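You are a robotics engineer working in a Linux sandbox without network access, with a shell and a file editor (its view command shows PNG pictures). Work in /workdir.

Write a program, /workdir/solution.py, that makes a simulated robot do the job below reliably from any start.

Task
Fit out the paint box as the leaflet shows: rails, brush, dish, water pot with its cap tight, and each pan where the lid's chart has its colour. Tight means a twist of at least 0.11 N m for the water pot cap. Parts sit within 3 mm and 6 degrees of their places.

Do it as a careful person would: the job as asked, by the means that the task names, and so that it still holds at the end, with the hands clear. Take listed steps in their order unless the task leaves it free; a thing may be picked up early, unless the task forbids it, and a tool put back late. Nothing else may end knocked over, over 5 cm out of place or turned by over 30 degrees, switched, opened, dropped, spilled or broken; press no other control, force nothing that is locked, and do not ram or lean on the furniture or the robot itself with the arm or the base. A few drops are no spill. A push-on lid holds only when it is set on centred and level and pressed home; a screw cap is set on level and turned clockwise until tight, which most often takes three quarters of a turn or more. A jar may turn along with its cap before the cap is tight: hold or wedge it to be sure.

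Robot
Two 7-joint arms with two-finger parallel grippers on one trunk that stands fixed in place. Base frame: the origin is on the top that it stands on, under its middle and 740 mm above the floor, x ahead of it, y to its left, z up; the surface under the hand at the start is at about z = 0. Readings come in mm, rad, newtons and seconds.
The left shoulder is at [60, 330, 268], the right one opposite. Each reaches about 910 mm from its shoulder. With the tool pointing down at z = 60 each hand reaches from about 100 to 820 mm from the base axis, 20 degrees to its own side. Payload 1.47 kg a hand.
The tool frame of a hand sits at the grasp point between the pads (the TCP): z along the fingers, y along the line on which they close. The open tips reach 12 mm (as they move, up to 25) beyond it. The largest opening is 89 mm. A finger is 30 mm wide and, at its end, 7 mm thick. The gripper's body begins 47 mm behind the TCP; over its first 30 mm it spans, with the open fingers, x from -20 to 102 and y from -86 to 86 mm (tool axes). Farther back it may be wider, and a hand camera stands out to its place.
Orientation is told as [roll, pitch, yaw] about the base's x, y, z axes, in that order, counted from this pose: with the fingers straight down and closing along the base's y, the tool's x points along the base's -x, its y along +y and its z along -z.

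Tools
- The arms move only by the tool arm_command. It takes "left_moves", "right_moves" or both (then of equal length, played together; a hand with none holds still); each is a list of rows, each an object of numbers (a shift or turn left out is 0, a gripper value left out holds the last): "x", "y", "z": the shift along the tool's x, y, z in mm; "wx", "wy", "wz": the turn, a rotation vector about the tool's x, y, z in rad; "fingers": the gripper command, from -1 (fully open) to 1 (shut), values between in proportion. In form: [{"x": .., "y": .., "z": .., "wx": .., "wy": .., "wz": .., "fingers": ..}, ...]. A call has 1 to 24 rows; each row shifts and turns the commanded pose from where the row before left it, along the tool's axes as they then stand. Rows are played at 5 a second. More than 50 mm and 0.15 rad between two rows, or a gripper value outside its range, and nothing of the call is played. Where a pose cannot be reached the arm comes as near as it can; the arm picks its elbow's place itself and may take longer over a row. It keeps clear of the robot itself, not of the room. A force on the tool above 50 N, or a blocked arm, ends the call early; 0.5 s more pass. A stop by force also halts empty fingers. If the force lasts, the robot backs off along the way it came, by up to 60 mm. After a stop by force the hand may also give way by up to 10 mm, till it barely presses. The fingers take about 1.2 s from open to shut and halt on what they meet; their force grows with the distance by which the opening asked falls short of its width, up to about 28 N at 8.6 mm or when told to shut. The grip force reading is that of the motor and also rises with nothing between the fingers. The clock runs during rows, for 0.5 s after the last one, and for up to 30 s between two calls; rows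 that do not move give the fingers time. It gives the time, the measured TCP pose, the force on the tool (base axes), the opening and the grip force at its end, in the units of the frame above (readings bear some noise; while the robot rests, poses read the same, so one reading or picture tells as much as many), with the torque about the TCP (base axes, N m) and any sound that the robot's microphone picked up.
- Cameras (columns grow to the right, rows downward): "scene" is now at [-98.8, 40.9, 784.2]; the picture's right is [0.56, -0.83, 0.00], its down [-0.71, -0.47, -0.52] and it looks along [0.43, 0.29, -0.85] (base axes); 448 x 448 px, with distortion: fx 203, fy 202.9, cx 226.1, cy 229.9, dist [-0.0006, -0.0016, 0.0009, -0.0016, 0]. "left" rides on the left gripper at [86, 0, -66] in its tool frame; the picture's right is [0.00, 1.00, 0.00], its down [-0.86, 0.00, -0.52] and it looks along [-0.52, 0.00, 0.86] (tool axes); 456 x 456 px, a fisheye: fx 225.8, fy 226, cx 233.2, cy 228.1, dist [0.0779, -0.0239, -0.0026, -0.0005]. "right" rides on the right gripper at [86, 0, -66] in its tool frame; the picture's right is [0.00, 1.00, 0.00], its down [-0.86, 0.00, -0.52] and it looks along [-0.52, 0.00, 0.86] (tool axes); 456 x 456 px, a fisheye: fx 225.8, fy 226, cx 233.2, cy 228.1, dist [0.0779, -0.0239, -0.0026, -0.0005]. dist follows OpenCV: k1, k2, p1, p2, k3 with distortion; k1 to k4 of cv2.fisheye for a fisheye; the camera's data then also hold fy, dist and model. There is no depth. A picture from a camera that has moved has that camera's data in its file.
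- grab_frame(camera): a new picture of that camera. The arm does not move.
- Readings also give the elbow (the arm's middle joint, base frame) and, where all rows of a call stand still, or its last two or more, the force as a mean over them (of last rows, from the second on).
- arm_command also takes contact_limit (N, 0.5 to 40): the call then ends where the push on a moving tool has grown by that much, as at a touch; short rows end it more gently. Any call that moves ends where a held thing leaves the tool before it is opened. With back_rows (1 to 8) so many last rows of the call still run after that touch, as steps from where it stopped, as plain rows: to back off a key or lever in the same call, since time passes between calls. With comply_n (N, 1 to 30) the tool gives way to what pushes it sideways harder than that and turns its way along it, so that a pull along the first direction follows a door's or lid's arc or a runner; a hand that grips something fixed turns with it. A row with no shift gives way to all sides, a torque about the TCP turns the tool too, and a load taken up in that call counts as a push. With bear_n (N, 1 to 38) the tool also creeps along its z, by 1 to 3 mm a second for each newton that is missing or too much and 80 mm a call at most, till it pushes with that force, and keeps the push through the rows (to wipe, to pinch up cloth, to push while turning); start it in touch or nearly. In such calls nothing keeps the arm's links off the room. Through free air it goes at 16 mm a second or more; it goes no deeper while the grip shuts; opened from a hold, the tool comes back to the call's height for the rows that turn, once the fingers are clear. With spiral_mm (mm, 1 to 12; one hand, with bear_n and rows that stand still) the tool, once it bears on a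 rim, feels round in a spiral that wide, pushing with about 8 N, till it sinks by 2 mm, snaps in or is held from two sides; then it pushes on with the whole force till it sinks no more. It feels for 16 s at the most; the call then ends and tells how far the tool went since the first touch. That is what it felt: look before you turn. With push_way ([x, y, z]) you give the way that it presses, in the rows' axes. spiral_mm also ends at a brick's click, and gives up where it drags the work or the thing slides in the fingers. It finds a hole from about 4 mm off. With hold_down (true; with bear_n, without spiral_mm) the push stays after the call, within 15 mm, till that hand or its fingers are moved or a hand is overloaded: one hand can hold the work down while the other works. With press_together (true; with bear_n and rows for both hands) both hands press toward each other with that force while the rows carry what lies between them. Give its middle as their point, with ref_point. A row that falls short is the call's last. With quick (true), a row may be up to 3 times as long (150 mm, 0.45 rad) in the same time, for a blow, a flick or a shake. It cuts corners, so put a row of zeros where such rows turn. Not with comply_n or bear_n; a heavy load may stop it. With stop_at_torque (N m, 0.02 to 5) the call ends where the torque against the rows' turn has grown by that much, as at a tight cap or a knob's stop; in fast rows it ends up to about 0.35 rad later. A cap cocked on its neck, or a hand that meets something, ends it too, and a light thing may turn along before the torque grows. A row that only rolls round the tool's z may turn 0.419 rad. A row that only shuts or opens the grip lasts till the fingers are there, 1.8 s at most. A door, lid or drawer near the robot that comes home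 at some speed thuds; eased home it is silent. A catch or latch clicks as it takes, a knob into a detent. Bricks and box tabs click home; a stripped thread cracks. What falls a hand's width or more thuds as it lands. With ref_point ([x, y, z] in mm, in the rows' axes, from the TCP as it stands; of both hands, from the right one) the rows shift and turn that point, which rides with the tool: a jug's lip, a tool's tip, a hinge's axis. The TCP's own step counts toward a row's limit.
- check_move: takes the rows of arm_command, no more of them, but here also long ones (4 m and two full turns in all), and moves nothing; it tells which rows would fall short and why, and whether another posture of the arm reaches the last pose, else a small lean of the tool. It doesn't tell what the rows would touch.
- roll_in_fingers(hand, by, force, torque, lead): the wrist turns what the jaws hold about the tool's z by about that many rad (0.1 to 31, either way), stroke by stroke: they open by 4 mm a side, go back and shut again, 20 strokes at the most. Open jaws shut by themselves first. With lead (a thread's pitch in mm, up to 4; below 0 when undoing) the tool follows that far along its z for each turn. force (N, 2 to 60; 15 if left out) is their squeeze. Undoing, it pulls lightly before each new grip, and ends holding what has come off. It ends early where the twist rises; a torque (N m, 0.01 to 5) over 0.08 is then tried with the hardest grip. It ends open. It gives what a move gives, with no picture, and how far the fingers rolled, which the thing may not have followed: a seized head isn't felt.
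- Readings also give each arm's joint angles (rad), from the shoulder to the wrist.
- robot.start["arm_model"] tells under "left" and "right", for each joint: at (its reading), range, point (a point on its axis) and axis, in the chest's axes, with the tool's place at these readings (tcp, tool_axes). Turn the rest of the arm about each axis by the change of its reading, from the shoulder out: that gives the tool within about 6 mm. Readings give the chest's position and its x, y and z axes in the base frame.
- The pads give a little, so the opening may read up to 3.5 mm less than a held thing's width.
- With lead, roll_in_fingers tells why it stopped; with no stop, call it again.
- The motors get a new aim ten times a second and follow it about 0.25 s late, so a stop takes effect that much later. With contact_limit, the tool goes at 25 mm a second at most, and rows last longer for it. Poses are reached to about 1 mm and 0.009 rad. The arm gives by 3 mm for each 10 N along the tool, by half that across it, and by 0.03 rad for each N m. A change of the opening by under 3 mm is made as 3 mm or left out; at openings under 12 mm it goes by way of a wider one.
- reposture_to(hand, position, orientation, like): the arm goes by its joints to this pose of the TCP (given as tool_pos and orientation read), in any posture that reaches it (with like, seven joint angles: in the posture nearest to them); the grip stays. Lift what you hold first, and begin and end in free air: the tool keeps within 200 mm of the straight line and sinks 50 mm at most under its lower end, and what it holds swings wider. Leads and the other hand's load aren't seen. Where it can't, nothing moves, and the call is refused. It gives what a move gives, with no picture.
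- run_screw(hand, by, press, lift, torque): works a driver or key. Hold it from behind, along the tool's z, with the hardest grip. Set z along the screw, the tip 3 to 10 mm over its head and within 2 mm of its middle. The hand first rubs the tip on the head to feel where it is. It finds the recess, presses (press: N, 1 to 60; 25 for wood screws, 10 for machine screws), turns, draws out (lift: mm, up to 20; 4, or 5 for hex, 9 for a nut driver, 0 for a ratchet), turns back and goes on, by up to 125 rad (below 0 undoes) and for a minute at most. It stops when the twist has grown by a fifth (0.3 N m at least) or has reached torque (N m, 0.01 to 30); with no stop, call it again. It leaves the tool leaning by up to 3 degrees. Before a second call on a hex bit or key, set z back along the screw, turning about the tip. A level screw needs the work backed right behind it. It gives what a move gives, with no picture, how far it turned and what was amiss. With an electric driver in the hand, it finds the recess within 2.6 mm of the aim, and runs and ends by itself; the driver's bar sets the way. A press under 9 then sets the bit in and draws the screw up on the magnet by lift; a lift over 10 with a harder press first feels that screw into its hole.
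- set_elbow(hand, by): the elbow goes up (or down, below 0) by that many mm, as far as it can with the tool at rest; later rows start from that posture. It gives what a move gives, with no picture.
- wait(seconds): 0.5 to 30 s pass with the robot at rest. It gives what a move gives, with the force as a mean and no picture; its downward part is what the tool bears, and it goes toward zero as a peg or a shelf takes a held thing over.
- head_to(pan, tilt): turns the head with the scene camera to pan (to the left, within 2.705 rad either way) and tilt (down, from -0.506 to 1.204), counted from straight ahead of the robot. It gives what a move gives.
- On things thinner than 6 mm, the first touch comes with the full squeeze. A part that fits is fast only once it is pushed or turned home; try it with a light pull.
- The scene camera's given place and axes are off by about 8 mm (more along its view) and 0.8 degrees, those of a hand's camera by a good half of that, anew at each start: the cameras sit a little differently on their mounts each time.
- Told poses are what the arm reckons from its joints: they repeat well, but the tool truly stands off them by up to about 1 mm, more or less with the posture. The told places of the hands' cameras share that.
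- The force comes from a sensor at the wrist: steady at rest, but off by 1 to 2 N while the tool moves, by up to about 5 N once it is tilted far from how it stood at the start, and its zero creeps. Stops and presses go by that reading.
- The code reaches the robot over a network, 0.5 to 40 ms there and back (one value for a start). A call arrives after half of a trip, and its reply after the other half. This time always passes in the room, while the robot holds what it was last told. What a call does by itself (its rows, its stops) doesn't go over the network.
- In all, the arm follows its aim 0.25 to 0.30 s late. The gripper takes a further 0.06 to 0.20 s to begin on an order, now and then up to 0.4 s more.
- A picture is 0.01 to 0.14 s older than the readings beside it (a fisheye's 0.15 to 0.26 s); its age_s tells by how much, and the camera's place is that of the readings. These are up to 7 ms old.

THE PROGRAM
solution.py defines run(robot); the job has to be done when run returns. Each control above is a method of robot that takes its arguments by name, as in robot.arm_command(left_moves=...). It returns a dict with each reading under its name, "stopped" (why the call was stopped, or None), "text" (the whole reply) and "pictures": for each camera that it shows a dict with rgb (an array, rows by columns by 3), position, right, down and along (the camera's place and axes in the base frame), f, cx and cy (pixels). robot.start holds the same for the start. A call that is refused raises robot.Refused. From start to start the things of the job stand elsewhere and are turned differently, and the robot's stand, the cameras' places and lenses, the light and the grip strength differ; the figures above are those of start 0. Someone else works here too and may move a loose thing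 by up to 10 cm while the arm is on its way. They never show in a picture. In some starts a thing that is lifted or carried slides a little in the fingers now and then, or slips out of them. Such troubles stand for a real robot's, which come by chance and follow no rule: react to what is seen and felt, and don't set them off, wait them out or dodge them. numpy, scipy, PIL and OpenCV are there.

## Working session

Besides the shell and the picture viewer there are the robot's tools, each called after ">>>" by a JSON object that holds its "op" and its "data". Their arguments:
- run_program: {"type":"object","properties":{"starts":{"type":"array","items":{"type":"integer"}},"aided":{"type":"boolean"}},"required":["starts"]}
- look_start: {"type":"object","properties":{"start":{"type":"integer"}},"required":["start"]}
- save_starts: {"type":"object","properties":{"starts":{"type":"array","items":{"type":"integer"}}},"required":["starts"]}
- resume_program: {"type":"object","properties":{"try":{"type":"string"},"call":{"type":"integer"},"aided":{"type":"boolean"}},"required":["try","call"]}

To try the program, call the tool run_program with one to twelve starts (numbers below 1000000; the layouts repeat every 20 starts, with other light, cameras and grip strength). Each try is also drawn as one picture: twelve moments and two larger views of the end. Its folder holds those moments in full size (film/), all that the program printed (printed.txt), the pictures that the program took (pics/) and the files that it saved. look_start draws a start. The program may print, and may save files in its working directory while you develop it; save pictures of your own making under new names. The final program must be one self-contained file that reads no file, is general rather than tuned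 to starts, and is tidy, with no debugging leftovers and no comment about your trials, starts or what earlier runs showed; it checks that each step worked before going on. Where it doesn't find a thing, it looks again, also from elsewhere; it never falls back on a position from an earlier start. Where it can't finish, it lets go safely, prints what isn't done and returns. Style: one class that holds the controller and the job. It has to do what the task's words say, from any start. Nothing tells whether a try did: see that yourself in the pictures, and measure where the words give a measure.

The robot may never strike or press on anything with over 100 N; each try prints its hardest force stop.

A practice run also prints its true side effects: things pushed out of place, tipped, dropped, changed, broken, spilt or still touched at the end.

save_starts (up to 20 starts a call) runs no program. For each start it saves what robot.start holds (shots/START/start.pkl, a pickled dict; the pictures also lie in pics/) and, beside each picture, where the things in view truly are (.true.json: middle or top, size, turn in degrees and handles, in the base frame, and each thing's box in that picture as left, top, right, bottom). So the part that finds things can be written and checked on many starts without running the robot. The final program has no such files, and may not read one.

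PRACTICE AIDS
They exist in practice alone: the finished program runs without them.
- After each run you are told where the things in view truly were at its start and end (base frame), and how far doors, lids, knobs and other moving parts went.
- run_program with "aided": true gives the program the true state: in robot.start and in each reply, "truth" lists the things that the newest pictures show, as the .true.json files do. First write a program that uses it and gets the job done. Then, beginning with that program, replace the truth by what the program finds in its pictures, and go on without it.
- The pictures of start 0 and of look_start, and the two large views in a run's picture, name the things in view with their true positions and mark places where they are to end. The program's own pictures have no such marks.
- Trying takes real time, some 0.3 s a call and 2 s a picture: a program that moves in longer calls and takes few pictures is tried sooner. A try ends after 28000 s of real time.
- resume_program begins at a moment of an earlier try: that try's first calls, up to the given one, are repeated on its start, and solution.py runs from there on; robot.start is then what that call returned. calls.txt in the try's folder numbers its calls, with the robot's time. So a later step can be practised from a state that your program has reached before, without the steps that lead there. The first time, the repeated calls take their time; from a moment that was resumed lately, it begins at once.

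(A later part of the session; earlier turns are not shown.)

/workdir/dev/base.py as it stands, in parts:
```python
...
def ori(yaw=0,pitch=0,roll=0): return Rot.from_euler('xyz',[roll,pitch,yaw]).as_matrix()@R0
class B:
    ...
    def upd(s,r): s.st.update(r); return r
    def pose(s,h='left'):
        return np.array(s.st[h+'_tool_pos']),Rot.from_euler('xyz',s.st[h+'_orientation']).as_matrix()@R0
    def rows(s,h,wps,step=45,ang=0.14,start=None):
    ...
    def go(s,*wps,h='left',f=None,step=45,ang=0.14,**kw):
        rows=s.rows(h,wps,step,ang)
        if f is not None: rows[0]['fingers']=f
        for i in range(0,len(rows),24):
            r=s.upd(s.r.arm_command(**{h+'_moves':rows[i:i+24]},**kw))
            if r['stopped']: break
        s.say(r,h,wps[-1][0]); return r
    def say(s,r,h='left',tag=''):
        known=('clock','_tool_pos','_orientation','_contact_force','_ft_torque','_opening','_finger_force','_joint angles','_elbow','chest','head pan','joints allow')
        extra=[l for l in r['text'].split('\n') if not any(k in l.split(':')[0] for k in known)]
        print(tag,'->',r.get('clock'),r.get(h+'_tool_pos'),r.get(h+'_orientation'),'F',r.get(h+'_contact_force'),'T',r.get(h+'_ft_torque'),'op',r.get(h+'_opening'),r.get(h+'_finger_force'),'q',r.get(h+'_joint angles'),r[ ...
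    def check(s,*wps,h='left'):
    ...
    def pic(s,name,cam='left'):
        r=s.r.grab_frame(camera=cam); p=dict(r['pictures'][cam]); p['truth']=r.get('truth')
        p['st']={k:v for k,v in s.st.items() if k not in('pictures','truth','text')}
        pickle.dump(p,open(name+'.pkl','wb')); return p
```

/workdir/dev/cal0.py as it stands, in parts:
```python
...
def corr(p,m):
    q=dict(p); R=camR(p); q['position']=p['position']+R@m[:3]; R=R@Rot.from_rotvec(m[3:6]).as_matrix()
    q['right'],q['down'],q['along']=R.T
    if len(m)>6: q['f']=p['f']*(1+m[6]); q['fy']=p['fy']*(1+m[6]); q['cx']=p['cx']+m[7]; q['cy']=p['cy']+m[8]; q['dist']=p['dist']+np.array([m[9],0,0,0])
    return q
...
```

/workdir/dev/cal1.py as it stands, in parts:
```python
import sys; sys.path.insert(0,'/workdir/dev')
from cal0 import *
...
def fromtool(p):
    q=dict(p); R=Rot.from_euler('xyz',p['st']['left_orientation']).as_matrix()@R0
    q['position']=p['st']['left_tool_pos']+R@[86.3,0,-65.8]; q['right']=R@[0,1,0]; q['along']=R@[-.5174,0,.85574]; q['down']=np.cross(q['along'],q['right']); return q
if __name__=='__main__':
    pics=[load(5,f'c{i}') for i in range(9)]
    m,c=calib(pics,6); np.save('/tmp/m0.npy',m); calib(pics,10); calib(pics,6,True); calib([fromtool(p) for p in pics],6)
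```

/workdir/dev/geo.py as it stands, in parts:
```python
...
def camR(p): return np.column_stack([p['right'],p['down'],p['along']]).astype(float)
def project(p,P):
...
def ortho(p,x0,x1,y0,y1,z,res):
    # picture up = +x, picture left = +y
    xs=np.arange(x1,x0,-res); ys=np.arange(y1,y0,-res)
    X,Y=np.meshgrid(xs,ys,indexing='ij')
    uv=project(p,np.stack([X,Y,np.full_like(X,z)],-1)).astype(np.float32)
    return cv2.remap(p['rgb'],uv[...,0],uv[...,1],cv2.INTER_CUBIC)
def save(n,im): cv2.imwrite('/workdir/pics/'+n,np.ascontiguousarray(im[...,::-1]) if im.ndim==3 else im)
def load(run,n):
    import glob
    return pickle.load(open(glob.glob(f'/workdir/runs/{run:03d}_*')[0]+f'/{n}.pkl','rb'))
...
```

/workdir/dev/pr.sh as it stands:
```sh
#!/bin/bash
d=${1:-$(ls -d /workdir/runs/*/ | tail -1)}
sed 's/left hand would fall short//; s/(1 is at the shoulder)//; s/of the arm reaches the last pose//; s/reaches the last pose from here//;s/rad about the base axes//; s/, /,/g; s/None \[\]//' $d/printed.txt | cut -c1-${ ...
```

View /workdir/pics/v.png

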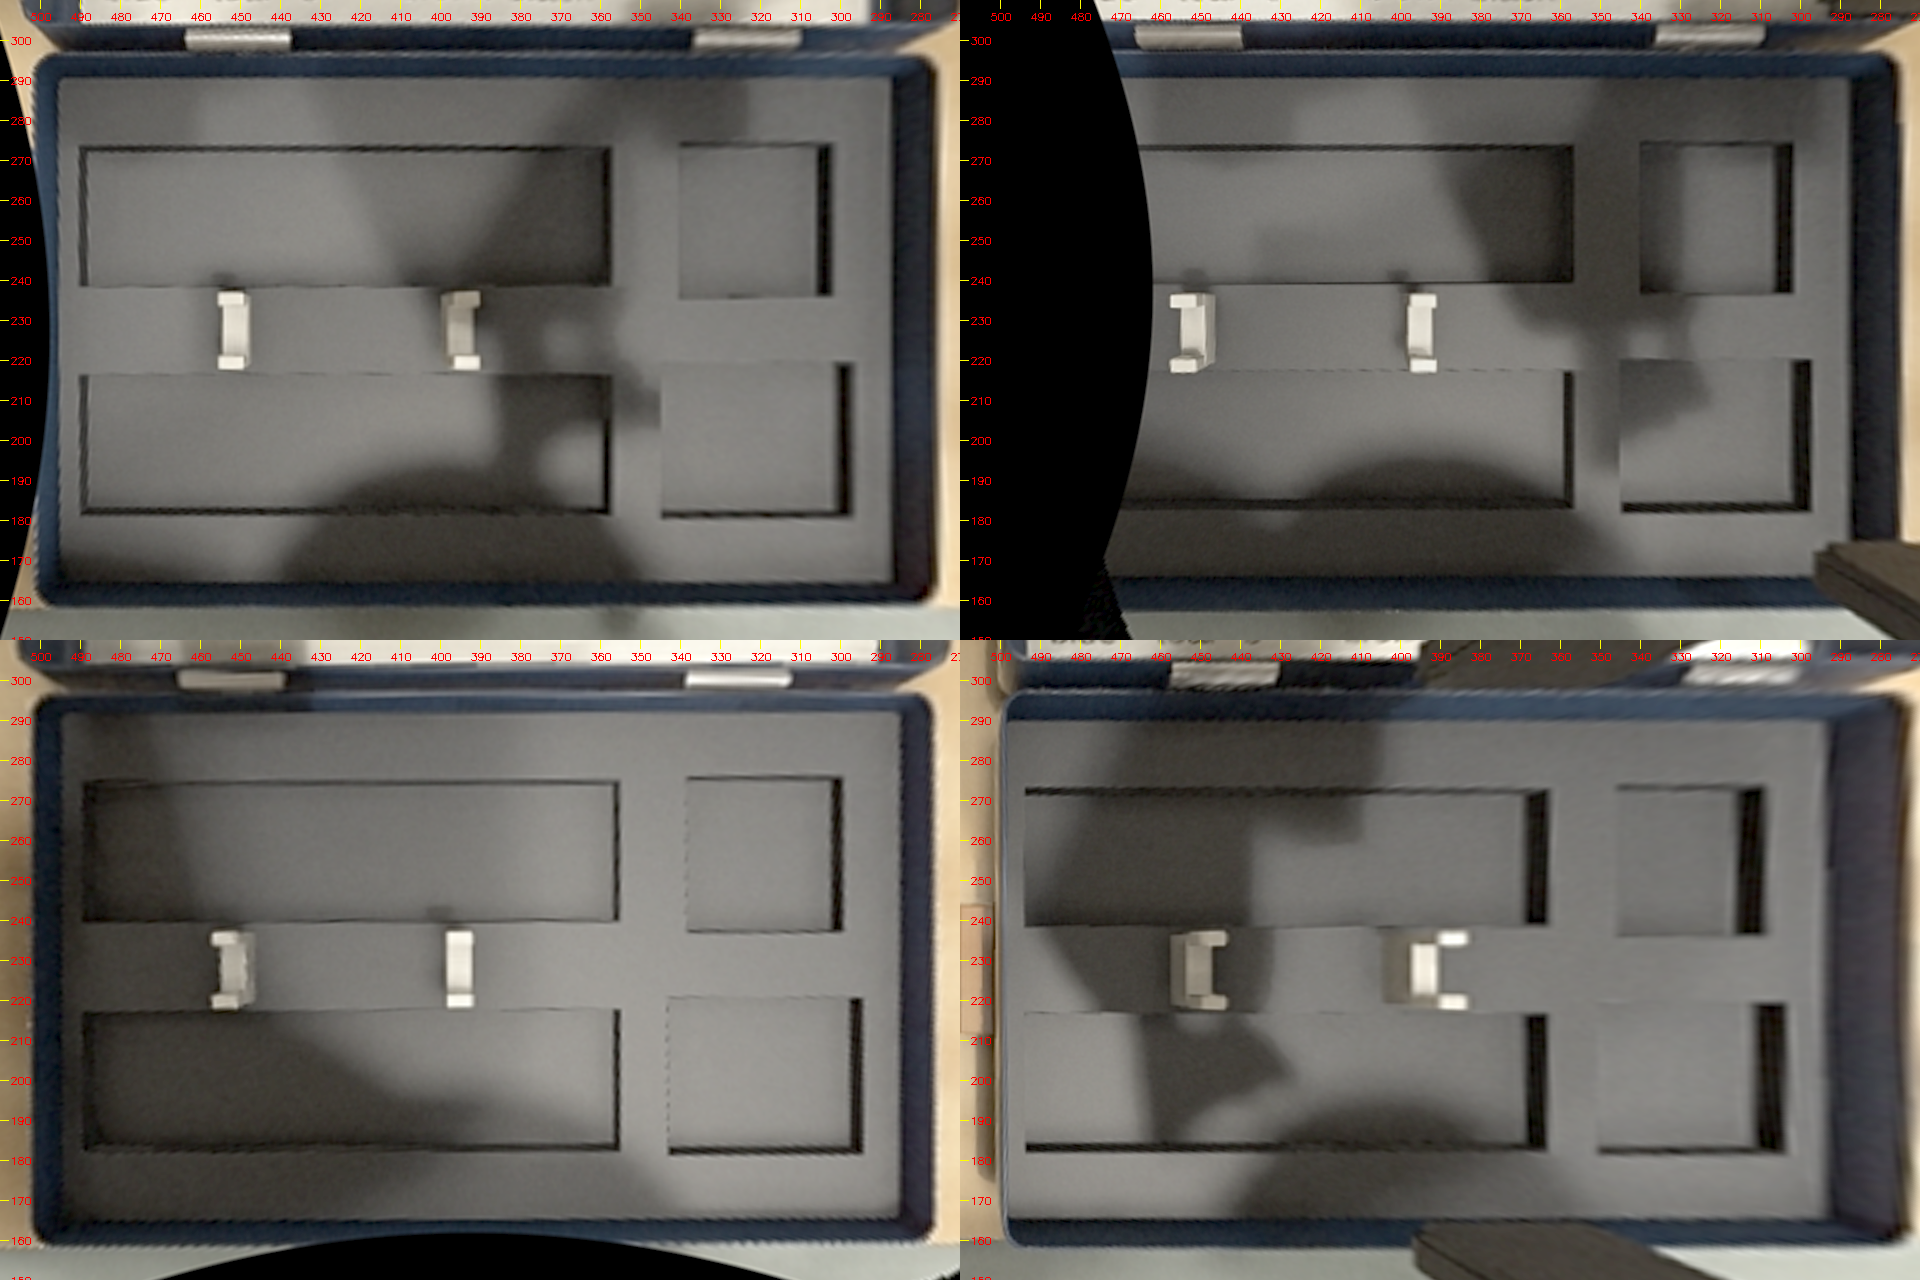

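View /workdir/pics/w.png

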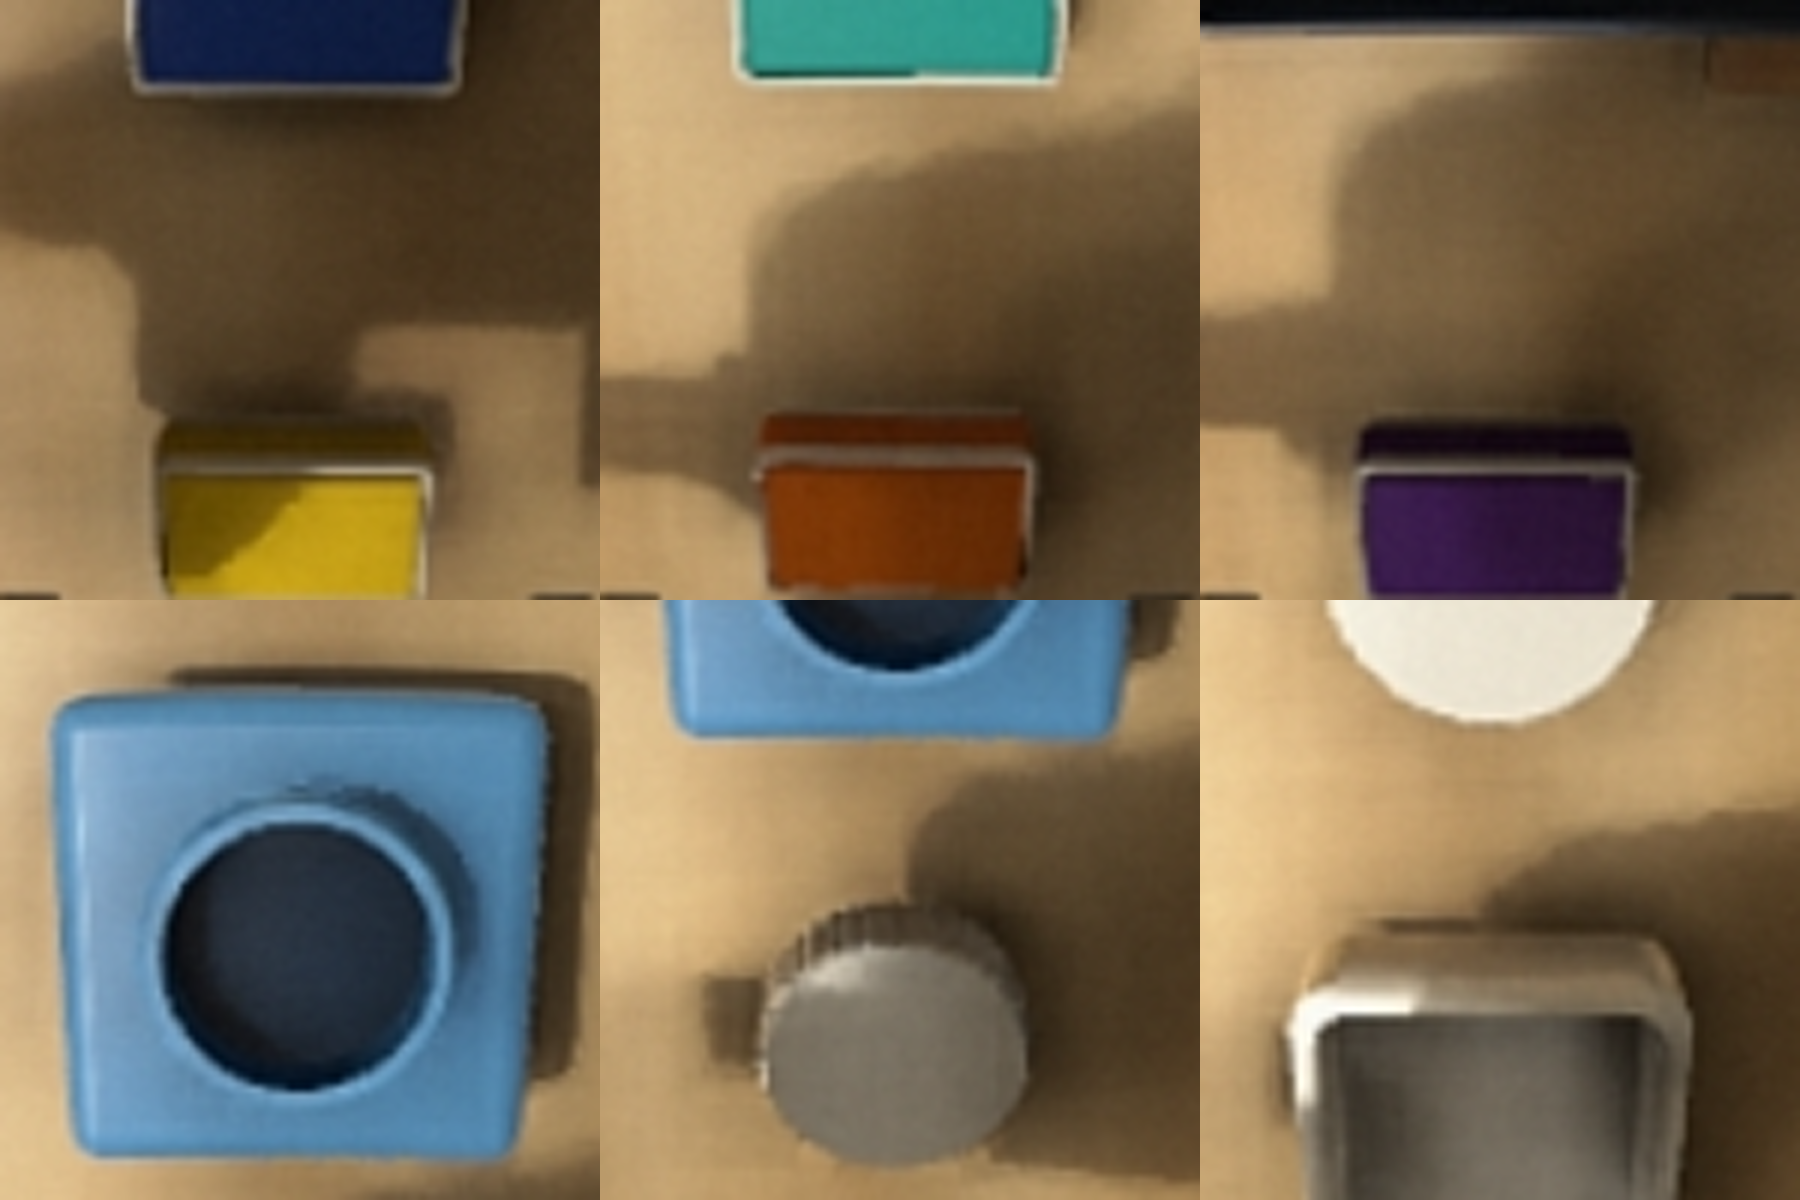

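```bash
cd /workdir; cat > dev/cal2.py <<'E'
import sys; sys.path.insert(0,'/workdir/dev')
from cal1 import *
def rectn(cx,cy,z,a,b,step=4,trim=3):
    P=[];N=[]
    for s in(-1,1):
        t=np.linspace(-1,1,step[1])*(b/2-trim); P+=[[cx+s*a/2,cy+u,z] for u in t]; N+=[[s,0,0]]*len(t)
        t=np.linspace(-1,1,step[0])*(a/2-trim); P+=[[cx+u,cy+s*b/2,z] for u in t]; N+=[[0,s,0]]*len(t)
    return np.array(P,float),np.array(N,float)
def edge2(p,P,N,w,kind):
    uv=project(p,P); T=np.cross(N,[0,0,1]); t=project(p,P+T*.5)-uv; t/=np.linalg.norm(t,axis=1,keepdims=True); n=np.c_[-t[:,1],t[:,0]]
    n*=np.sign(((project(p,P+N*.5)-uv)*n).sum(1))[:,None]
    s=np.arange(-w-2,w+2.01,.25); g=uv[:,None]+s[None,:,None]*n[:,None]
    im=p['rgb'].astype(np.float32); im=im.min(2) if kind=='ridge' else im.mean(2)
    prof=map_coordinates(im,[g[...,1],g[...,0]],order=1,mode='nearest')
    d=-gaussian_filter1d(prof,3,axis=1,order=2)*16 if kind=='ridge' else gaussian_filter1d(prof,3,axis=1,order=1)*4*kind
    i=d[:,8:-8].argmax(1)+8; r=np.arange(len(i)); a,b,c=d[r,i-1],d[r,i],d[r,i+1]
    ok=(b>=a)&(b>=c)&(b>4)&(np.hypot(*(uv-[233,228]).T)<245)&(uv.min(1)>4)&(uv.max(1)<451)&((uv[:,1]<262)|((p['st']['left_opening']>80)&(abs(uv[:,0]-233)<62)&(uv[:,1]<345)))
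    off=s[i]+.25*.5*(a-c)/(a-2*b+c-1e-9)
    return uv+off[:,None]*n,n,ok
PANS=[(255,590),(190,100),(190,620),(255,130),(190,220),(255,650),(190,160),(190,560),(255,190),(190,680)]
def cat(L): return np.vstack([l[0] for l in L]),np.vstack([l[1] for l in L])
def feats(g):
    return {'chart':(*cat([rectn(g['cx']+(r-.5)*g['gap'],g['cy']+(k-2)*g['pitch'],g['cz'],g['a'],g['b'],(4,3)) for r in range(2) for k in range(5)]),1,0),
     'pans':(*cat([rectn(x,y,21,g['pa'],g['pb'],(5,3)) for x,y in PANS]),'ridge',0),
     'slots':(*cat([rectn(328,y+(k-2)*g['sp'],23,g['sa'],g['sb'],(5,3)) for y in(630,150) for k in range(5)]),1,5),
     'pock':(*cat([rectn(g['rx1'],g['ry'],g['tz'],g['ra'],g['rb'],(6,16)),rectn(g['rx2'],g['ry'],g['tz'],g['ra'],g['rb'],(6,16)),rectn(g['px'],g['py'],g['tz'],g['qa'],g['qa'],(6,6)),rectn(g['dx'],g['dy'],g['tz'],g['qa'],g['qa']+10,(6,6))]),1,4)}
G0=dict(cx=364.2,cy=423.4,cz=15,gap=49.2,pitch=27,a=32.4,b=21.5,pa=29,pb=18,sp=27,sa=31,sb=20,rx1=258,rx2=198,ry=423.4,tz=15,ra=37,rb=140,px=256,py=317,qa=41,dx=200,dy=317)
def bundle(pics,m,nm,g=G0):
    g=dict(g); K=list(g); m=np.r_[m,np.zeros(nm-len(m))]
    for w in (2.5,2,1.5,1.25):
        F=feats(g); obs=[]
        for p in pics:
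            q=corr(p,m); o=[]
            for name,(P,N,kind,depth) in F.items():
                e,n,ok=edge2(q,P,N,w,kind)
                if depth: ok&=((project(q,P)-project(q,P-[0,0,depth]))*n).sum(1)>1.6
                ok&=np.linalg.norm(P-q['position'],axis=1)<(330 if name!='chart' else 400)
                ok&=(q['position']-P)[:,2]/np.linalg.norm(P-q['position'],axis=1)>.6
                o.append((e,n,ok))
            obs.append([np.concatenate(x) for x in zip(*o)])
        def f(v):
            P=np.vstack([x[0] for x in feats(dict(zip(K,v[nm:]))).values()])
            return np.concatenate([((project(corr(p,v[:nm]),P[ok])-e[ok])*n[ok]).sum(1) for p,(e,n,ok) in zip(pics,obs)]+[(v[nm:]-list(G0.values()))*.05])
        r=least_squares(f,np.r_[m,list(g.values())],loss='soft_l1',f_scale=.3,x_scale='jac',max_nfev=15); m=r.x[:nm]; g=dict(zip(K,r.x[nm:]))
    print(m[:3],m[3:6]*1000,m[6:],len(r.fun),round(np.median(np.abs(r.fun))*1.48,3)); print({k:round(float(v),2) for k,v in g.items()})
    return m,g
if __name__=='__main__':
    pics=[load(5,n) for n in [f'c{i}' for i in range(11)]+['yellow','rail','brush','pot','cap','dish','orange','purple']]
    m=np.load('/tmp/m0.npy'); m[:3]+=4*np.array([0,.517,-.856])
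    m,g=bundle(pics,m,6); m,g=bundle(pics,m,10,g); np.save('/tmp/m0b.npy',m)
E
time python3 dev/cal2.py
```

```text
[-0.556 -3.207 -4.365] [-2.975  9.797 -1.627] [] 2241 0.3
{'cx': 364.28, 'cy': 423.48, 'cz': 19.94, 'gap': 49.16, 'pitch': 26.97, 'a': 32.38, 'b': 21.47, 'pa': 29.26, 'pb': 18.5, 'sp': 26.94, 'sa': 31.68, 'sb': 21.14, 'rx1': 257.8, 'rx2': 197.74, 'ry': 423.59, 'tz': 19.17, 'ra': 37.3, 'rb': 140.28, 'px': 256.99, 'py': 315.84, 'qa': 41.83, 'dx': 198.85, 'dy': 315.85}
[-0.813 -3.78  -3.136] [ 2.83  -0.9   -3.166] [-0.007 -2.726 -1.774  0.002] 2240 0.274
{'cx': 364.4, 'cy': 423.54, 'cz': 19.64, 'gap': 49.31, 'pitch': 27.0, 'a': 32.49, 'b': 21.51, 'pa': 29.22, 'pb': 18.44, 'sp': 26.88, 'sa': 31.37, 'sb': 20.88, 'rx1': 257.68, 'rx2': 197.72, 'ry': 423.68, 'tz': 19.43, 'ra': 37.06, 'rb': 139.7, 'px': 256.66, 'py': 315.86, 'qa': 41.36, 'dx': 198.78, 'dy': 315.86}
real	0m7.281s
user	0m10.265s
sys	0m0.059s
```

```bash
cd /workdir; cat > solution.py <<'E'
import sys; sys.path.insert(0,'/workdir/dev')
from base import *
def F(w): return 1-2*w/88.8
def run(robot):
    b=B(robot); D=math.radians; Q=ori(D(-90))
    def raw(rows,tag='',**k): r=b.upd(robot.arm_command(left_moves=rows,**k)); b.say(r,tag=tag or rows[0]); return r
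    b.go(([400,-250,320],ori(0)),h='right')
    b.go(([330,450,330],ori(D(-60))))
    b.say(b.upd(robot.reposture_to(hand='left',position=[330,400,270],orientation=[0,0,D(-90)],like=[0.5,-0.4,-0.6,2.2,2.8,-1.4,-1.1])))
    b.go(([270,535,100],Q),([270,535,45],Q))
    for i in range(3): raw([{}],'still')
    for i in range(4): raw([{'x':.3}])
    for i in range(4): raw([{'x':-.3}])
    for i in range(3): raw([{'y':.3}])
    for i in range(3): raw([{'y':-.3}])
    for w in (60,46,36,30,19,11,0):
        raw([{'fingers':F(w)}],f'open {w}')
        raw([{'z':2}]*10,'touch',contact_limit=3)
        b.go(([270,535,42],Q))
E
sed -i "s/,'q',r.get(h+'_joint angles')//" dev/base.py
```

```text
(no output)
```

>>> {"op": "run_program", "data": {"starts": [0]}}

```text
start 0: the program ran to its end; ended at 52 s after 42 calls; force stops 0; side effects: none; picture: runs/006_start0/film.png
truly, at the start (base frame, mm): pan rail middle [328.0, 630.0, 16.0], turned -90.0 degrees; pan rail middle [328.0, 150.0, 16.0], turned -90.0 degrees; yellow paint pan middle [255.0, 590.0, 15.0], turned -90.0 degrees; orange paint pan middle [190.0, 100.0, 15.0], turned -90.0 degrees; red paint pan middle [190.0, 620.0, 15.0], turned -90.0 degrees; pink paint pan middle [255.0, 130.0, 15.0], turned -90.0 degrees; purple paint pan middle [190.0, 220.0, 15.0], turned -90.0 degrees; blue paint pan middle [255.0, 650.0, 15.0], turned -90.0 degrees; teal paint pan middle [190.0, 160.0, 15.0], turned -90.0 degrees; green paint pan middle [190.0, 560.0, 15.0], turned -90.0 degrees; brown paint pan middle [255.0, 190.0, 15.0], turned -90.0 degrees; black paint pan middle [190.0, 680.0, 15.0], turned -90.0 degrees; red travel brush middle [400.0, 630.0, 23.0], turned -90.0 degrees;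 square mixing dish middle [405.0, 75.0, 17.0], turned -90.0 degrees; square water pot middle [405.0, 200.0, 24.0], turned -90.0 degrees; water pot cap middle [405.0, 140.0, 14.0], turned -90.0 degrees
truly, at the end (base frame, mm): pan rail middle [328.0, 630.0, 16.0], turned -90.0 degrees; pan rail middle [328.0, 150.0, 16.0], turned -90.0 degrees; yellow paint pan middle [255.0, 590.0, 15.0], turned -90.0 degrees; orange paint pan middle [190.0, 100.0, 15.0], turned -90.0 degrees; red paint pan middle [190.0, 620.0, 15.0], turned -90.0 degrees; pink paint pan middle [255.0, 130.0, 15.0], turned -90.0 degrees; purple paint pan middle [190.0, 220.0, 15.0], turned -90.0 degrees; blue paint pan middle [255.0, 650.0, 15.0], turned -90.0 degrees; teal paint pan middle [190.0, 160.0, 15.0], turned -90.0 degrees; green paint pan middle [190.0, 560.0, 15.0], turned -90.0 degrees; brown paint pan middle [255.0, 190.0, 15.0], turned -90.0 degrees; black paint pan middle [190.0, 680.0, 15.0], turned -90.0 degrees; red travel brush middle [400.0, 630.0, 23.0], turned -90.0 degrees; square mixing dish middle [405.0, 75.0, 17.0], turned -90.0 degrees; square water pot middle [405.0, 200.0, 24.0], turned -90.0 degrees; water pot cap middle [405.0, 140.0, 14.0], turned -90.0 degrees
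much as was asked; the commanded pose now lies on the row's line, as far along as the tool got"]
[270, 535, 42] -> 40.7 [270.4, 535.4, 41.7] [0.005, 0.005, -1.576] F [-0.1, 0.0, 0.4] T [0.0, -0.02, 0.0] op 30.0 0.0 None []
open 19 -> 41.8 [270.4, 535.4, 41.7] [0.005, 0.005, -1.576] F [-0.1, 0.1, 0.4] T [-0.01, -0.02, 0.0] op 18.8 0.0 None ['left_mean force: [-0.15, 0.02, 0.41]', 'right_mean force: [0.34, 0.37, 0.05]']
touch -> 43.6 [270.8, 534.6, 34.6] [0.005, 0.005, -1.576] F [-0.4, 0.3, 0.8] T [-0.03, -0.02, 0.0] op 18.8 0.3 stopped in row 6 (left hand): the force on the tool changed by as much as was asked; the commanded pose now lies on the row's line, as far along as the tool got ["stopped in row 6 (left hand): the force on the tool changed by as much as was asked; the commanded pose now lies on the row's line, as far along as the tool got"]
[270, 535, 42] -> 44.4 [269.6, 535.1, 42.1] [-0.002, 0.002, -1.567] F [-0.1, 0.1, 0.2] T [0.0, -0.01, 0.0] op 18.8 0.1 None []
open 11 -> 45.5 [269.5, 535.1, 42.0] [-0.002, 0.002, -1.567] F [0.0, 0.2, 0.1] T [-0.02, 0.0, 0.0] op 10.8 0.1 None ['left_mean force: [-0.1, 0.15, 0.17]', 'right_mean force: [0.31, 0.37, 0.03]']
touch -> 47.3 [269.9, 535.5, 34.2] [-0.002, 0.0, -1.567] F [-0.2, 0.3, 0.6] T [0.02, -0.02, 0.0] op 10.8 0.0 stopped in row 6 (left hand): the force on the tool changed by as much as was asked; the commanded pose now lies on the row's line, as far along as the tool got ["stopped in row 6 (left hand): the force on the tool changed by as much as was asked; the commanded pose now lies on the row's line, as far along as the tool got"]
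[270, 535, 42] -> 48.1 [269.6, 534.8, 41.9] [-0.002, 0.0, -1.576] F [-0.1, -0.1, 0.0] T [0.03, -0.02, 0.0] op 10.8 0.0 None []
open 0 -> 49.0 [269.6, 534.8, 41.9] [-0.002, 0.0, -1.576] F [0.0, 0.0, 0.0] T [0.02, -0.01, 0.0] op 0.0 22.7 None ['left_mean force: [-0.03, -0.07, 0.01]', 'right_mean force: [0.28, 0.32, 0.02]']
touch -> 50.9 [269.9, 535.0, 33.5] [-0.002, 0.0, -1.576] F [-0.2, 0.3, 0.8] T [0.0, 0.01, 0.01] op 0.0 22.0 stopped in row 7 (left hand): the force on the tool changed by as much as was asked; the commanded pose now lies on the row's line, as far along as the tool got ["stopped in row 7 (left hand): the force on the tool changed by as much as was asked; the commanded pose now lies on the row's line, as far along as the tool got"]
[270, 535, 42] -> 51.6 [270.0, 534.7, 41.6] [-0.002, 0.002, -1.567] F [0.1, 0.0, 0.5] T [0.01, 0.01, 0.0] op 0.0 22.9 None []
```

```bash
cd /workdir; dev/pr.sh | grep -v '^\[270,535,42'
```

```text
[400,-250,320] -> 2.1 [400.0,-250.3,319.3] [0.0,0.0,-0.002] F [0.0,0.1,-0.1] T [-0.02,0.0,0.0] op 88.8 0.0 
[330,450,330] -> 4.5 [330.6,449.6,329.9] [0.002,0.003,-1.047] F [0.2,-0.1,0.3] T [0.01,0.02,0.01] op 88.8 0.0 
 -> 9.7 [329.9,400.0,270.1] [0.0,0.004,-1.569] F [0.1,-0.4,-0.1] T [0.06,0.02,0.0] op 88.8 0.1 
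[270,535,45] -> 11.9 [270.1,534.4,43.9] [0.0,-0.007,-1.569] F [0.2,0.0,-0.1] T [0.0,0.03,0.01] op 88.8 0.1 
still -> 12.7 [270.2,534.4,44.3] [0.0,-0.005,-1.569] F [0.1,0.1,0.0] T [0.0,0.01,0.01] op 88.8 0.1 None ['left_mean force: [0.07,0.04,0.05]','right_mean force: [0.19,0.13,0.01]']
still -> 13.5 [270.2,534.4,44.4] [0.0,-0.005,-1.569] F [0.0,0.1,0.1] T [0.0,0.01,0.01] op 88.8 0.1 None ['left_mean force: [0.05,0.04,0.04]','right_mean force: [0.18,0.15,-0.01]']
still -> 14.2 [270.2,534.4,44.4] [0.0,-0.005,-1.569] F [0.1,0.0,0.0] T [0.01,0.02,0.0] op 88.8 0.1 None ['left_mean force: [0.05,0.03,0.04]','right_mean force: [0.19,0.15,0.0]']
{'x': 0.3} -> 15.0 [270.2,534.4,44.4] [0.0,-0.005,-1.569] F [0.1,-0.1,0.1] T [0.03,0.02,0.0] op 88.8 0.0 
{'x': 0.3} -> 15.8 [270.2,534.4,44.4] [0.0,-0.005,-1.569] F [0.0,0.0,0.1] T [0.01,0.01,0.0] op 88.8 0.0 
{'x': 0.3} -> 16.6 [270.7,535.2,44.2] [0.002,-0.005,-1.569] F [0.0,0.2,0.1] T [-0.02,0.0,0.0] op 88.8 0.1 
{'x': 0.3} -> 17.3 [270.1,536.0,44.3] [0.002,-0.005,-1.569] F [-0.3,-0.1,0.2] T [0.02,-0.04,0.0] op 88.8 0.0 
{'x': -0.3} -> 18.1 [270.1,535.9,44.3] [0.002,-0.005,-1.569] F [-0.2,-0.1,0.0] T [0.02,-0.04,0.0] op 88.8 0.1 
{'x': -0.3} -> 18.9 [270.9,535.0,44.0] [0.002,-0.003,-1.569] F [-0.3,-0.1,0.2] T [0.03,-0.05,0.0] op 88.8 0.1 
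{'x': -0.3} -> 19.7 [270.0,534.5,44.2] [0.002,-0.003,-1.569] F [-0.3,-0.2,0.1] T [0.04,-0.04,0.01] op 88.8 0.0 
{'x': -0.3} -> 20.4 [270.0,534.5,44.2] [0.002,-0.003,-1.569] F [-0.1,-0.2,0.0] T [0.04,-0.01,0.0] op 88.8 0.1 
{'y': 0.3} -> 21.2 [270.0,534.5,44.2] [0.002,-0.005,-1.569] F [-0.2,-0.2,0.0] T [0.04,-0.03,0.0] op 88.8 0.0 
{'y': 0.3} -> 22.0 [271.3,534.2,44.0] [0.002,-0.003,-1.569] F [-0.2,-0.1,0.0] T [0.03,-0.02,0.0] op 88.8 0.2 
{'y': 0.3} -> 22.8 [271.3,534.2,44.1] [0.002,-0.005,-1.569] F [-0.4,-0.2,-0.1] T [0.03,-0.05,0.0] op 88.8 0.1 
{'y': -0.3} -> 23.6 [271.3,534.2,44.1] [0.002,-0.003,-1.569] F [-0.3,-0.1,0.0] T [0.03,-0.04,0.0] op 88.8 0.0 
{'y': -0.3} -> 24.3 [270.2,534.2,44.0] [0.002,-0.005,-1.569] F [0.1,0.1,0.2] T [0.0,0.01,0.0] op 88.8 0.1 
{'y': -0.3} -> 25.1 [270.0,534.2,44.0] [0.002,-0.003,-1.569] F [-0.1,0.1,0.2] T [0.0,-0.02,0.0] op 88.8 0.1 
open 60 -> 26.5 [270.1,534.2,44.0] [0.002,-0.005,-1.569] F [0.1,0.0,0.1] T [0.01,0.02,0.0] op 60.0 0.1 None ['left_mean force: [0.03,0.05,0.15]','right_mean force: [0.24,0.17,0.02]']
touch -> 28.8 [270.6,534.2,30.4] [0.0,-0.003,-1.569] F [0.0,0.3,1.0] T [0.0,0.0,-0.01] op 60.0 0.0 stopped in row 9 (left hand): the force on the tool changed by as much as was asked; the commanded pose now lies on the row's line,as far along as the tool got ["stopped in row 9 (left hand): the force on the tool changed by as muc
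open 46 -> 30.8 [269.8,534.7,42.0] [0.0,-0.003,-1.578] F [0.1,-0.1,0.1] T [0.02,0.0,0.0] op 46.0 0.0 None ['left_mean force: [-0.03,-0.06,0.05]','right_mean force: [0.27,0.24,0.11]']
touch -> 32.6 [269.5,534.9,32.6] [0.0,-0.003,-1.578] F [-0.4,-0.3,0.8] T [0.06,0.0,0.0] op 46.0 0.1 stopped in row 7 (left hand): the force on the tool changed by as much as was asked; the commanded pose now lies on the row's line,as far along as the tool got ["stopped in row 7 (left hand): the force on the tool changed by as mu
open 36 -> 34.6 [270.7,535.2,41.9] [-0.002,-0.002,-1.567] F [0.0,0.0,0.1] T [0.01,0.01,0.0] op 36.0 0.1 None ['left_mean force: [0.01,0.02,0.03]','right_mean force: [0.27,0.29,0.13]']
touch -> 36.4 [270.0,535.2,33.6] [-0.002,-0.002,-1.567] F [-0.8,-0.1,0.9] T [0.03,-0.05,0.01] op 36.0 0.0 stopped in row 6 (left hand): the force on the tool changed by as much as was asked; the commanded pose now lies on the row's line,as far along as the tool got ["stopped in row 6 (left hand): the force on the tool changed by
open 30 -> 38.1 [269.8,534.9,41.9] [-0.002,0.0,-1.567] F [-0.1,0.0,-0.2] T [0.02,-0.02,0.0] op 30.0 0.1 None ['left_mean force: [-0.15,-0.04,-0.17]','right_mean force: [0.31,0.32,0.04]']
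touch -> 39.9 [269.7,535.0,34.0] [-0.002,0.0,-1.567] F [-0.1,0.1,0.6] T [0.04,-0.01,0.01] op 30.0 0.2 stopped in row 6 (left hand): the force on the tool changed by as much as was asked; the commanded pose now lies on the row's line,as far along as the tool got ["stopped in row 6 (left hand): the force on the tool changed by as 
open 19 -> 41.8 [270.4,535.4,41.7] [0.005,0.005,-1.576] F [-0.1,0.1,0.4] T [-0.01,-0.02,0.0] op 18.8 0.0 None ['left_mean force: [-0.15,0.02,0.41]','right_mean force: [0.34,0.37,0.05]']
touch -> 43.6 [270.8,534.6,34.6] [0.005,0.005,-1.576] F [-0.4,0.3,0.8] T [-0.03,-0.02,0.0] op 18.8 0.3 stopped in row 6 (left hand): the force on the tool changed by as much as was asked; the commanded pose now lies on the row's line,as far along as the tool got ["stopped in row 6 (left hand): the force on the tool changed by as
open 11 -> 45.5 [269.5,535.1,42.0] [-0.002,0.002,-1.567] F [0.0,0.2,0.1] T [-0.02,0.0,0.0] op 10.8 0.1 None ['left_mean force: [-0.1,0.15,0.17]','right_mean force: [0.31,0.37,0.03]']
touch -> 47.3 [269.9,535.5,34.2] [-0.002,0.0,-1.567] F [-0.2,0.3,0.6] T [0.02,-0.02,0.0] op 10.8 0.0 stopped in row 6 (left hand): the force on the tool changed by as much as was asked; the commanded pose now lies on the row's line,as far along as the tool got ["stopped in row 6 (left hand): the force on the tool changed by as m
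open 0 -> 49.0 [269.6,534.8,41.9] [-0.002,0.0,-1.576] F [0.0,0.0,0.0] T [0.02,-0.01,0.0] op 0.0 22.7 None ['left_mean force: [-0.03,-0.07,0.01]','right_mean force: [0.28,0.32,0.02]']
touch -> 50.9 [269.9,535.0,33.5] [-0.002,0.0,-1.576] F [-0.2,0.3,0.8] T [0.0,0.01,0.01] op 0.0 22.0 stopped in row 7 (left hand): the force on the tool changed by as much as was asked; the commanded pose now lies on the row's line,as far along as the tool got ["stopped in row 7 (left hand): the force on the tool changed by as mu
```

```bash
cd /workdir; cat > /tmp/a.py <<'E'
import sys; sys.path.insert(0,'/workdir/dev')
from cal1 import *
m=np.load('/tmp/m0b.npy')
p=corr(load(4,'leafR2'),m)
# leaflet plane: through (475,y,0), 45 deg
f=lambda u,v:np.array([455-((u-1003+.5)/2.2-.5),455-70-((v-849+.5)/2.2-.5)])
cs=np.array([f(1463,1148),f(1717,1148),f(1694,1436),f(1466,1447)])
r=ray(p,cs)@camR(p); r=r[:,:2]/r[:,2:]
k=5
dst=np.float32([[10,10],[232,10],[232,286],[10,286]])*k
H=cv2.getPerspectiveTransform(dst,np.float32(r))
U,V=np.meshgrid(np.arange(242*k),np.arange(140*k,296*k))
q=cv2.perspectiveTransform(np.float32(np.stack([U,V],-1)),H)
P=p['position']+np.concatenate([q,np.ones_like(q[...,:1])],-1)@camR(p).T
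uv=project(p,P).astype(np.float32)
im=gam(cv2.remap(p['rgb'],uv[...,0],uv[...,1],cv2.INTER_CUBIC),.6).copy()
for y in range(280,510,10): cv2.line(im,((511-y)*k,330),((511-y)*k,340),(255,255,0)); cv2.putText(im,str(y),((511-y)*k-10,20),0,.35,(255,0,0))
q=corr(load(5,'brush'),m); q2=corr(load(5,'c0'),m)
def g(q):
    b=gam(ortho(q,380,420,550,710,22.7,.2),.7).copy()
    for y in range(550,710,10): cv2.line(b,((710-y)*5,0),((710-y)*5,10),(255,255,0)); cv2.putText(b,str(y),((710-y)*5-10,22),0,.35,(255,0,0))
    return b
save('v.png',np.vstack([im,np.pad(g(q),((0,0),(0,410),(0,0)))]))
E
python3 /tmp/a.py
```

```text
(no output)
```

View /workdir/pics/v.png

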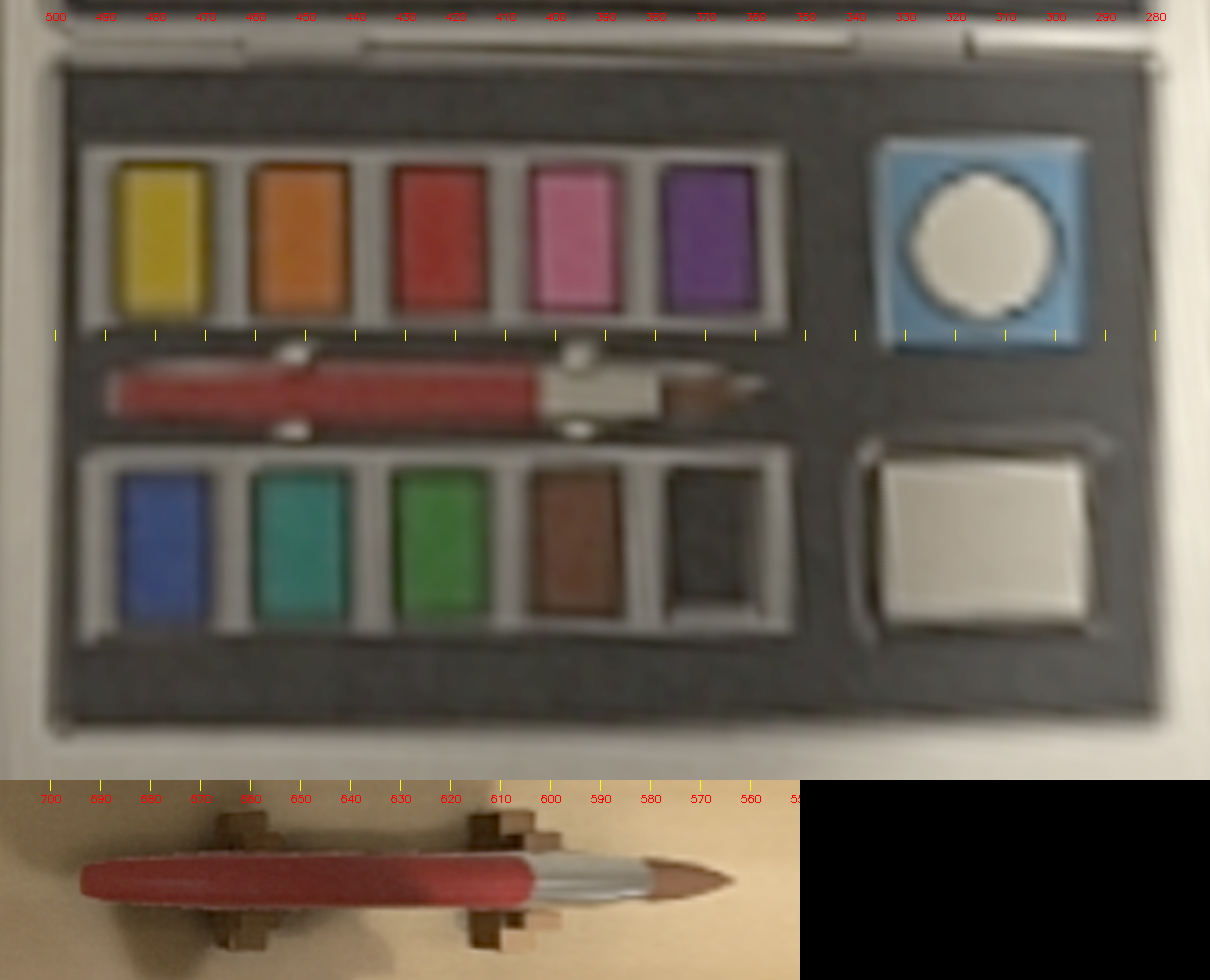

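```bash
cd /workdir; cat >> dev/base.py <<'E'
def F(w): return 1-2*w/88.8
D=math.radians
class C(B):
    def __init__(s,robot):
        import sys; sys.stdout=open('log.txt','w',buffering=1); super().__init__(robot)
    def say(s,r,h='left',tag=''):
        known=('clock','_tool_pos','_orientation','_contact_force','_ft_torque','_opening','_finger_force','_joint angles','_elbow','chest','head pan','joints allow','mean force')
        extra=[l.replace("the force on the tool changed by as much as was asked; the commanded pose now lies on the row's line, as far along as the tool got",'touch') for l in r['text'].split('\n') if not any(k in l.split(':')[0] for k in known)]
        print(tag,'->',r.get('clock'),r.get(h+'_tool_pos'),r.get(h+'_orientation'),'F',r.get(h+'_contact_force'),'T',r.get(h+'_ft_torque'),'op',r.get(h+'_opening'),r.get(h+'_finger_force'),*extra)
    def raw(s,rows,tag=None,**k):
        r=s.upd(s.r.arm_command(left_moves=rows,**k)); p,R=s.cmd['left']
        for w in rows:
            p=p+R@[w.get(a,0) for a in 'xyz']; R=R@Rot.from_rotvec([w.get(a,0) for a in('wx','wy','wz')]).as_matrix()
        if r['stopped'] or 'bear_n' in k: p[2]=s.pose()[0][2]-.3*r['left_contact_force'][2]
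        if 'spiral_mm' in k or 'comply_n' in k: p[:2]=s.pose()[0][:2]
        s.cmd['left']=(p,R)
        if tag: s.say(r,tag=tag)
        return r
    def mv(s,*wps,f=None,tag=None,step=45,**k):
        rows=s.rows('left',wps,step,start=s.cmd['left'])
        if f is not None: rows[0]['fingers']=f
        for i in range(0,len(rows),24): r=s.raw(rows[i:i+24],tag,**k)
        return r
    def over(s,x,y,z,yaw,f=None,tag='over',zt=95):
        p,R=s.cmd['left']; Q=ori(D(yaw)); w=[([p[0],p[1],max(p[2],zt)],R)]
        if (p[1]-330)*(y-330)<0 or abs(y-330)<50 or abs(p[1]-330)<50: w+=[([max(p[0],270),p[1],zt],R),([max(x,270),y,zt],Q)]
        s.mv(*w,([x,y,zt],Q))
        if f is not None: s.raw([{'fingers':f}])
        return s.mv(([x,y,z],Q),tag=tag,step=20)
    def truth(s,name):
        print('   TRUE',[(t['centre'],t['yaw'],t['tilt'],t['foot_top_z']) for t in s.st.get('truth',[]) if name in t['name']])
    def begin(s):
        s.go(([400,-250,320],ori(0)),h='right'); s.go(([330,450,330],ori(D(-60))))
        s.upd(s.r.reposture_to(hand='left',position=[330,400,270],orientation=[0,0,D(-90)],like=[0.5,-0.4,-0.6,2.2,2.8,-1.4,-1.1]))
        s.cmd['left']=(np.array([330,400,270.]),ori(D(-90)))
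E
cat > dev/pr.sh <<'E'
#!/bin/bash
d=${1:-$(ls -d /workdir/runs/*/ | tail -1)}
sed 's/, /,/g; s/ (left hand)//' $d/log.txt | cut -c1-${2:-400}
E
cat > solution.py <<'E'
import sys; sys.path.insert(0,'/workdir/dev')
from base import *
def run(robot):
    b=C(robot); b.begin()
    def job(name,src,z,w,dst,zd,yaw=-90,push=12):
        print('==',name)
        b.over(*src,z,yaw,F(w+10))
        b.raw([{'fingers':1}],'grip')
        b.over(*dst,zd+10,yaw); b.truth(name)
        b.raw([{'z':2}]*8,'down',contact_limit=3); b.truth(name)
        b.raw([{}]*5,'bear',bear_n=push); b.truth(name)
        if b.pose()[0][2]>zd+1.5:
            b.raw([{}]*5,'spiral',bear_n=push,spiral_mm=3); b.truth(name)
        if name=='cap':
            b.say(b.upd(robot.roll_in_fingers(hand='left',by=9,force=15,torque=0.15,lead=2.5)),tag='roll'); b.cmd['left']=b.pose()
        else: b.raw([{'fingers':F(w+4)}],'open')
        b.raw([{'z':-15}]*2,'up'); b.truth(name)
    job('rail',(328,630),40,36,(258,423.5),46.4)
    job('rail',(328,150),40,36,(198,423.5),46.4)
    job('brush',(400,635),44,11,(228,428.5),52)
    job('yellow p',(255,590),40.5,30,(258,477.5),55.5)
    job('orange',(190,100),40.5,30,(258,450.5),55.5)
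    job('brown',(255,190),40.5,30,(198,396.5),55.5)
    job('black',(190,680),41,19,(198,369.5),56,-180)
    job('dish',(405,75),40,50,(199,316),46.4,-180)
    job('square water',(405,200),42,40,(257,316),48.4)
    job('cap',(405,140),36.5,30,(257,316),66)
    b.over(230,400,110,-90); b.pic('end')
E
```

```text
(no output)
```

>>> {"op": "run_program", "data": {"starts": [0], "aided": true}}

```text
start 0: the program ran to its end; ended at 224 s after 109 calls; force stops 1, the hardest at 50 N; side effects: none; picture: runs/007_start0/film.png
truly, at the start (base frame, mm): pan rail middle [328.0, 630.0, 16.0], turned -90.0 degrees; pan rail middle [328.0, 150.0, 16.0], turned -90.0 degrees; yellow paint pan middle [255.0, 590.0, 15.0], turned -90.0 degrees; orange paint pan middle [190.0, 100.0, 15.0], turned -90.0 degrees; red paint pan middle [190.0, 620.0, 15.0], turned -90.0 degrees; pink paint pan middle [255.0, 130.0, 15.0], turned -90.0 degrees; purple paint pan middle [190.0, 220.0, 15.0], turned -90.0 degrees; blue paint pan middle [255.0, 650.0, 15.0], turned -90.0 degrees; teal paint pan middle [190.0, 160.0, 15.0], turned -90.0 degrees; green paint pan middle [190.0, 560.0, 15.0], turned -90.0 degrees; brown paint pan middle [255.0, 190.0, 15.0], turned -90.0 degrees; black paint pan middle [190.0, 680.0, 15.0], turned -90.0 degrees; red travel brush middle [400.0, 630.0, 23.0], turned -90.0 degrees; square mixing dish middle [405.0, 75.0, 17.0], turned -90.0 degrees; square water pot middle [405.0, 200.0, 24.0], turned -90.0 degrees; water pot cap middle [405.0, 140.0, 14.0], turned -90.0 degrees
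truly, at the end (base frame, mm): pan rail middle [257.0, 423.0, 20.0], turned -90.0 degrees; pan rail middle [197.0, 424.0, 20.0], turned -90.0 degrees; yellow paint pan middle [257.0, 477.0, 29.0], turned -89.0 degrees; orange paint pan middle [180.0, 100.0, 15.0], turned -90.0 degrees; pink paint pan middle [254.0, 130.0, 15.0], turned -90.0 degrees; purple paint pan middle [189.0, 220.0, 15.0], turned -90.0 degrees; blue paint pan middle [254.0, 646.0, 15.0], turned -90.0 degrees; teal paint pan middle [189.0, 160.0, 15.0], turned -90.0 degrees; green paint pan middle [189.0, 560.0, 15.0], turned -90.0 degrees; brown paint pan middle [254.0, 190.0, 15.0], turned -90.0 degrees; red travel brush middle [227.0, 422.0, 33.0], turned -89.0 degrees; square mixing dish middle [405.0, 75.0, 17.0], turned -90.0 degrees; square water pot middle [404.0, 200.0, 24.0], turned -90.0 degrees; water pot cap middle [404.0, 140.0, 14.0], turned -90.0 degrees; paint box middle [227.0, 390.0, 22.0], turned -90.0 degrees; paint kit board middle [299.0, 390.0, 11.0], turned -90.0 degrees
```

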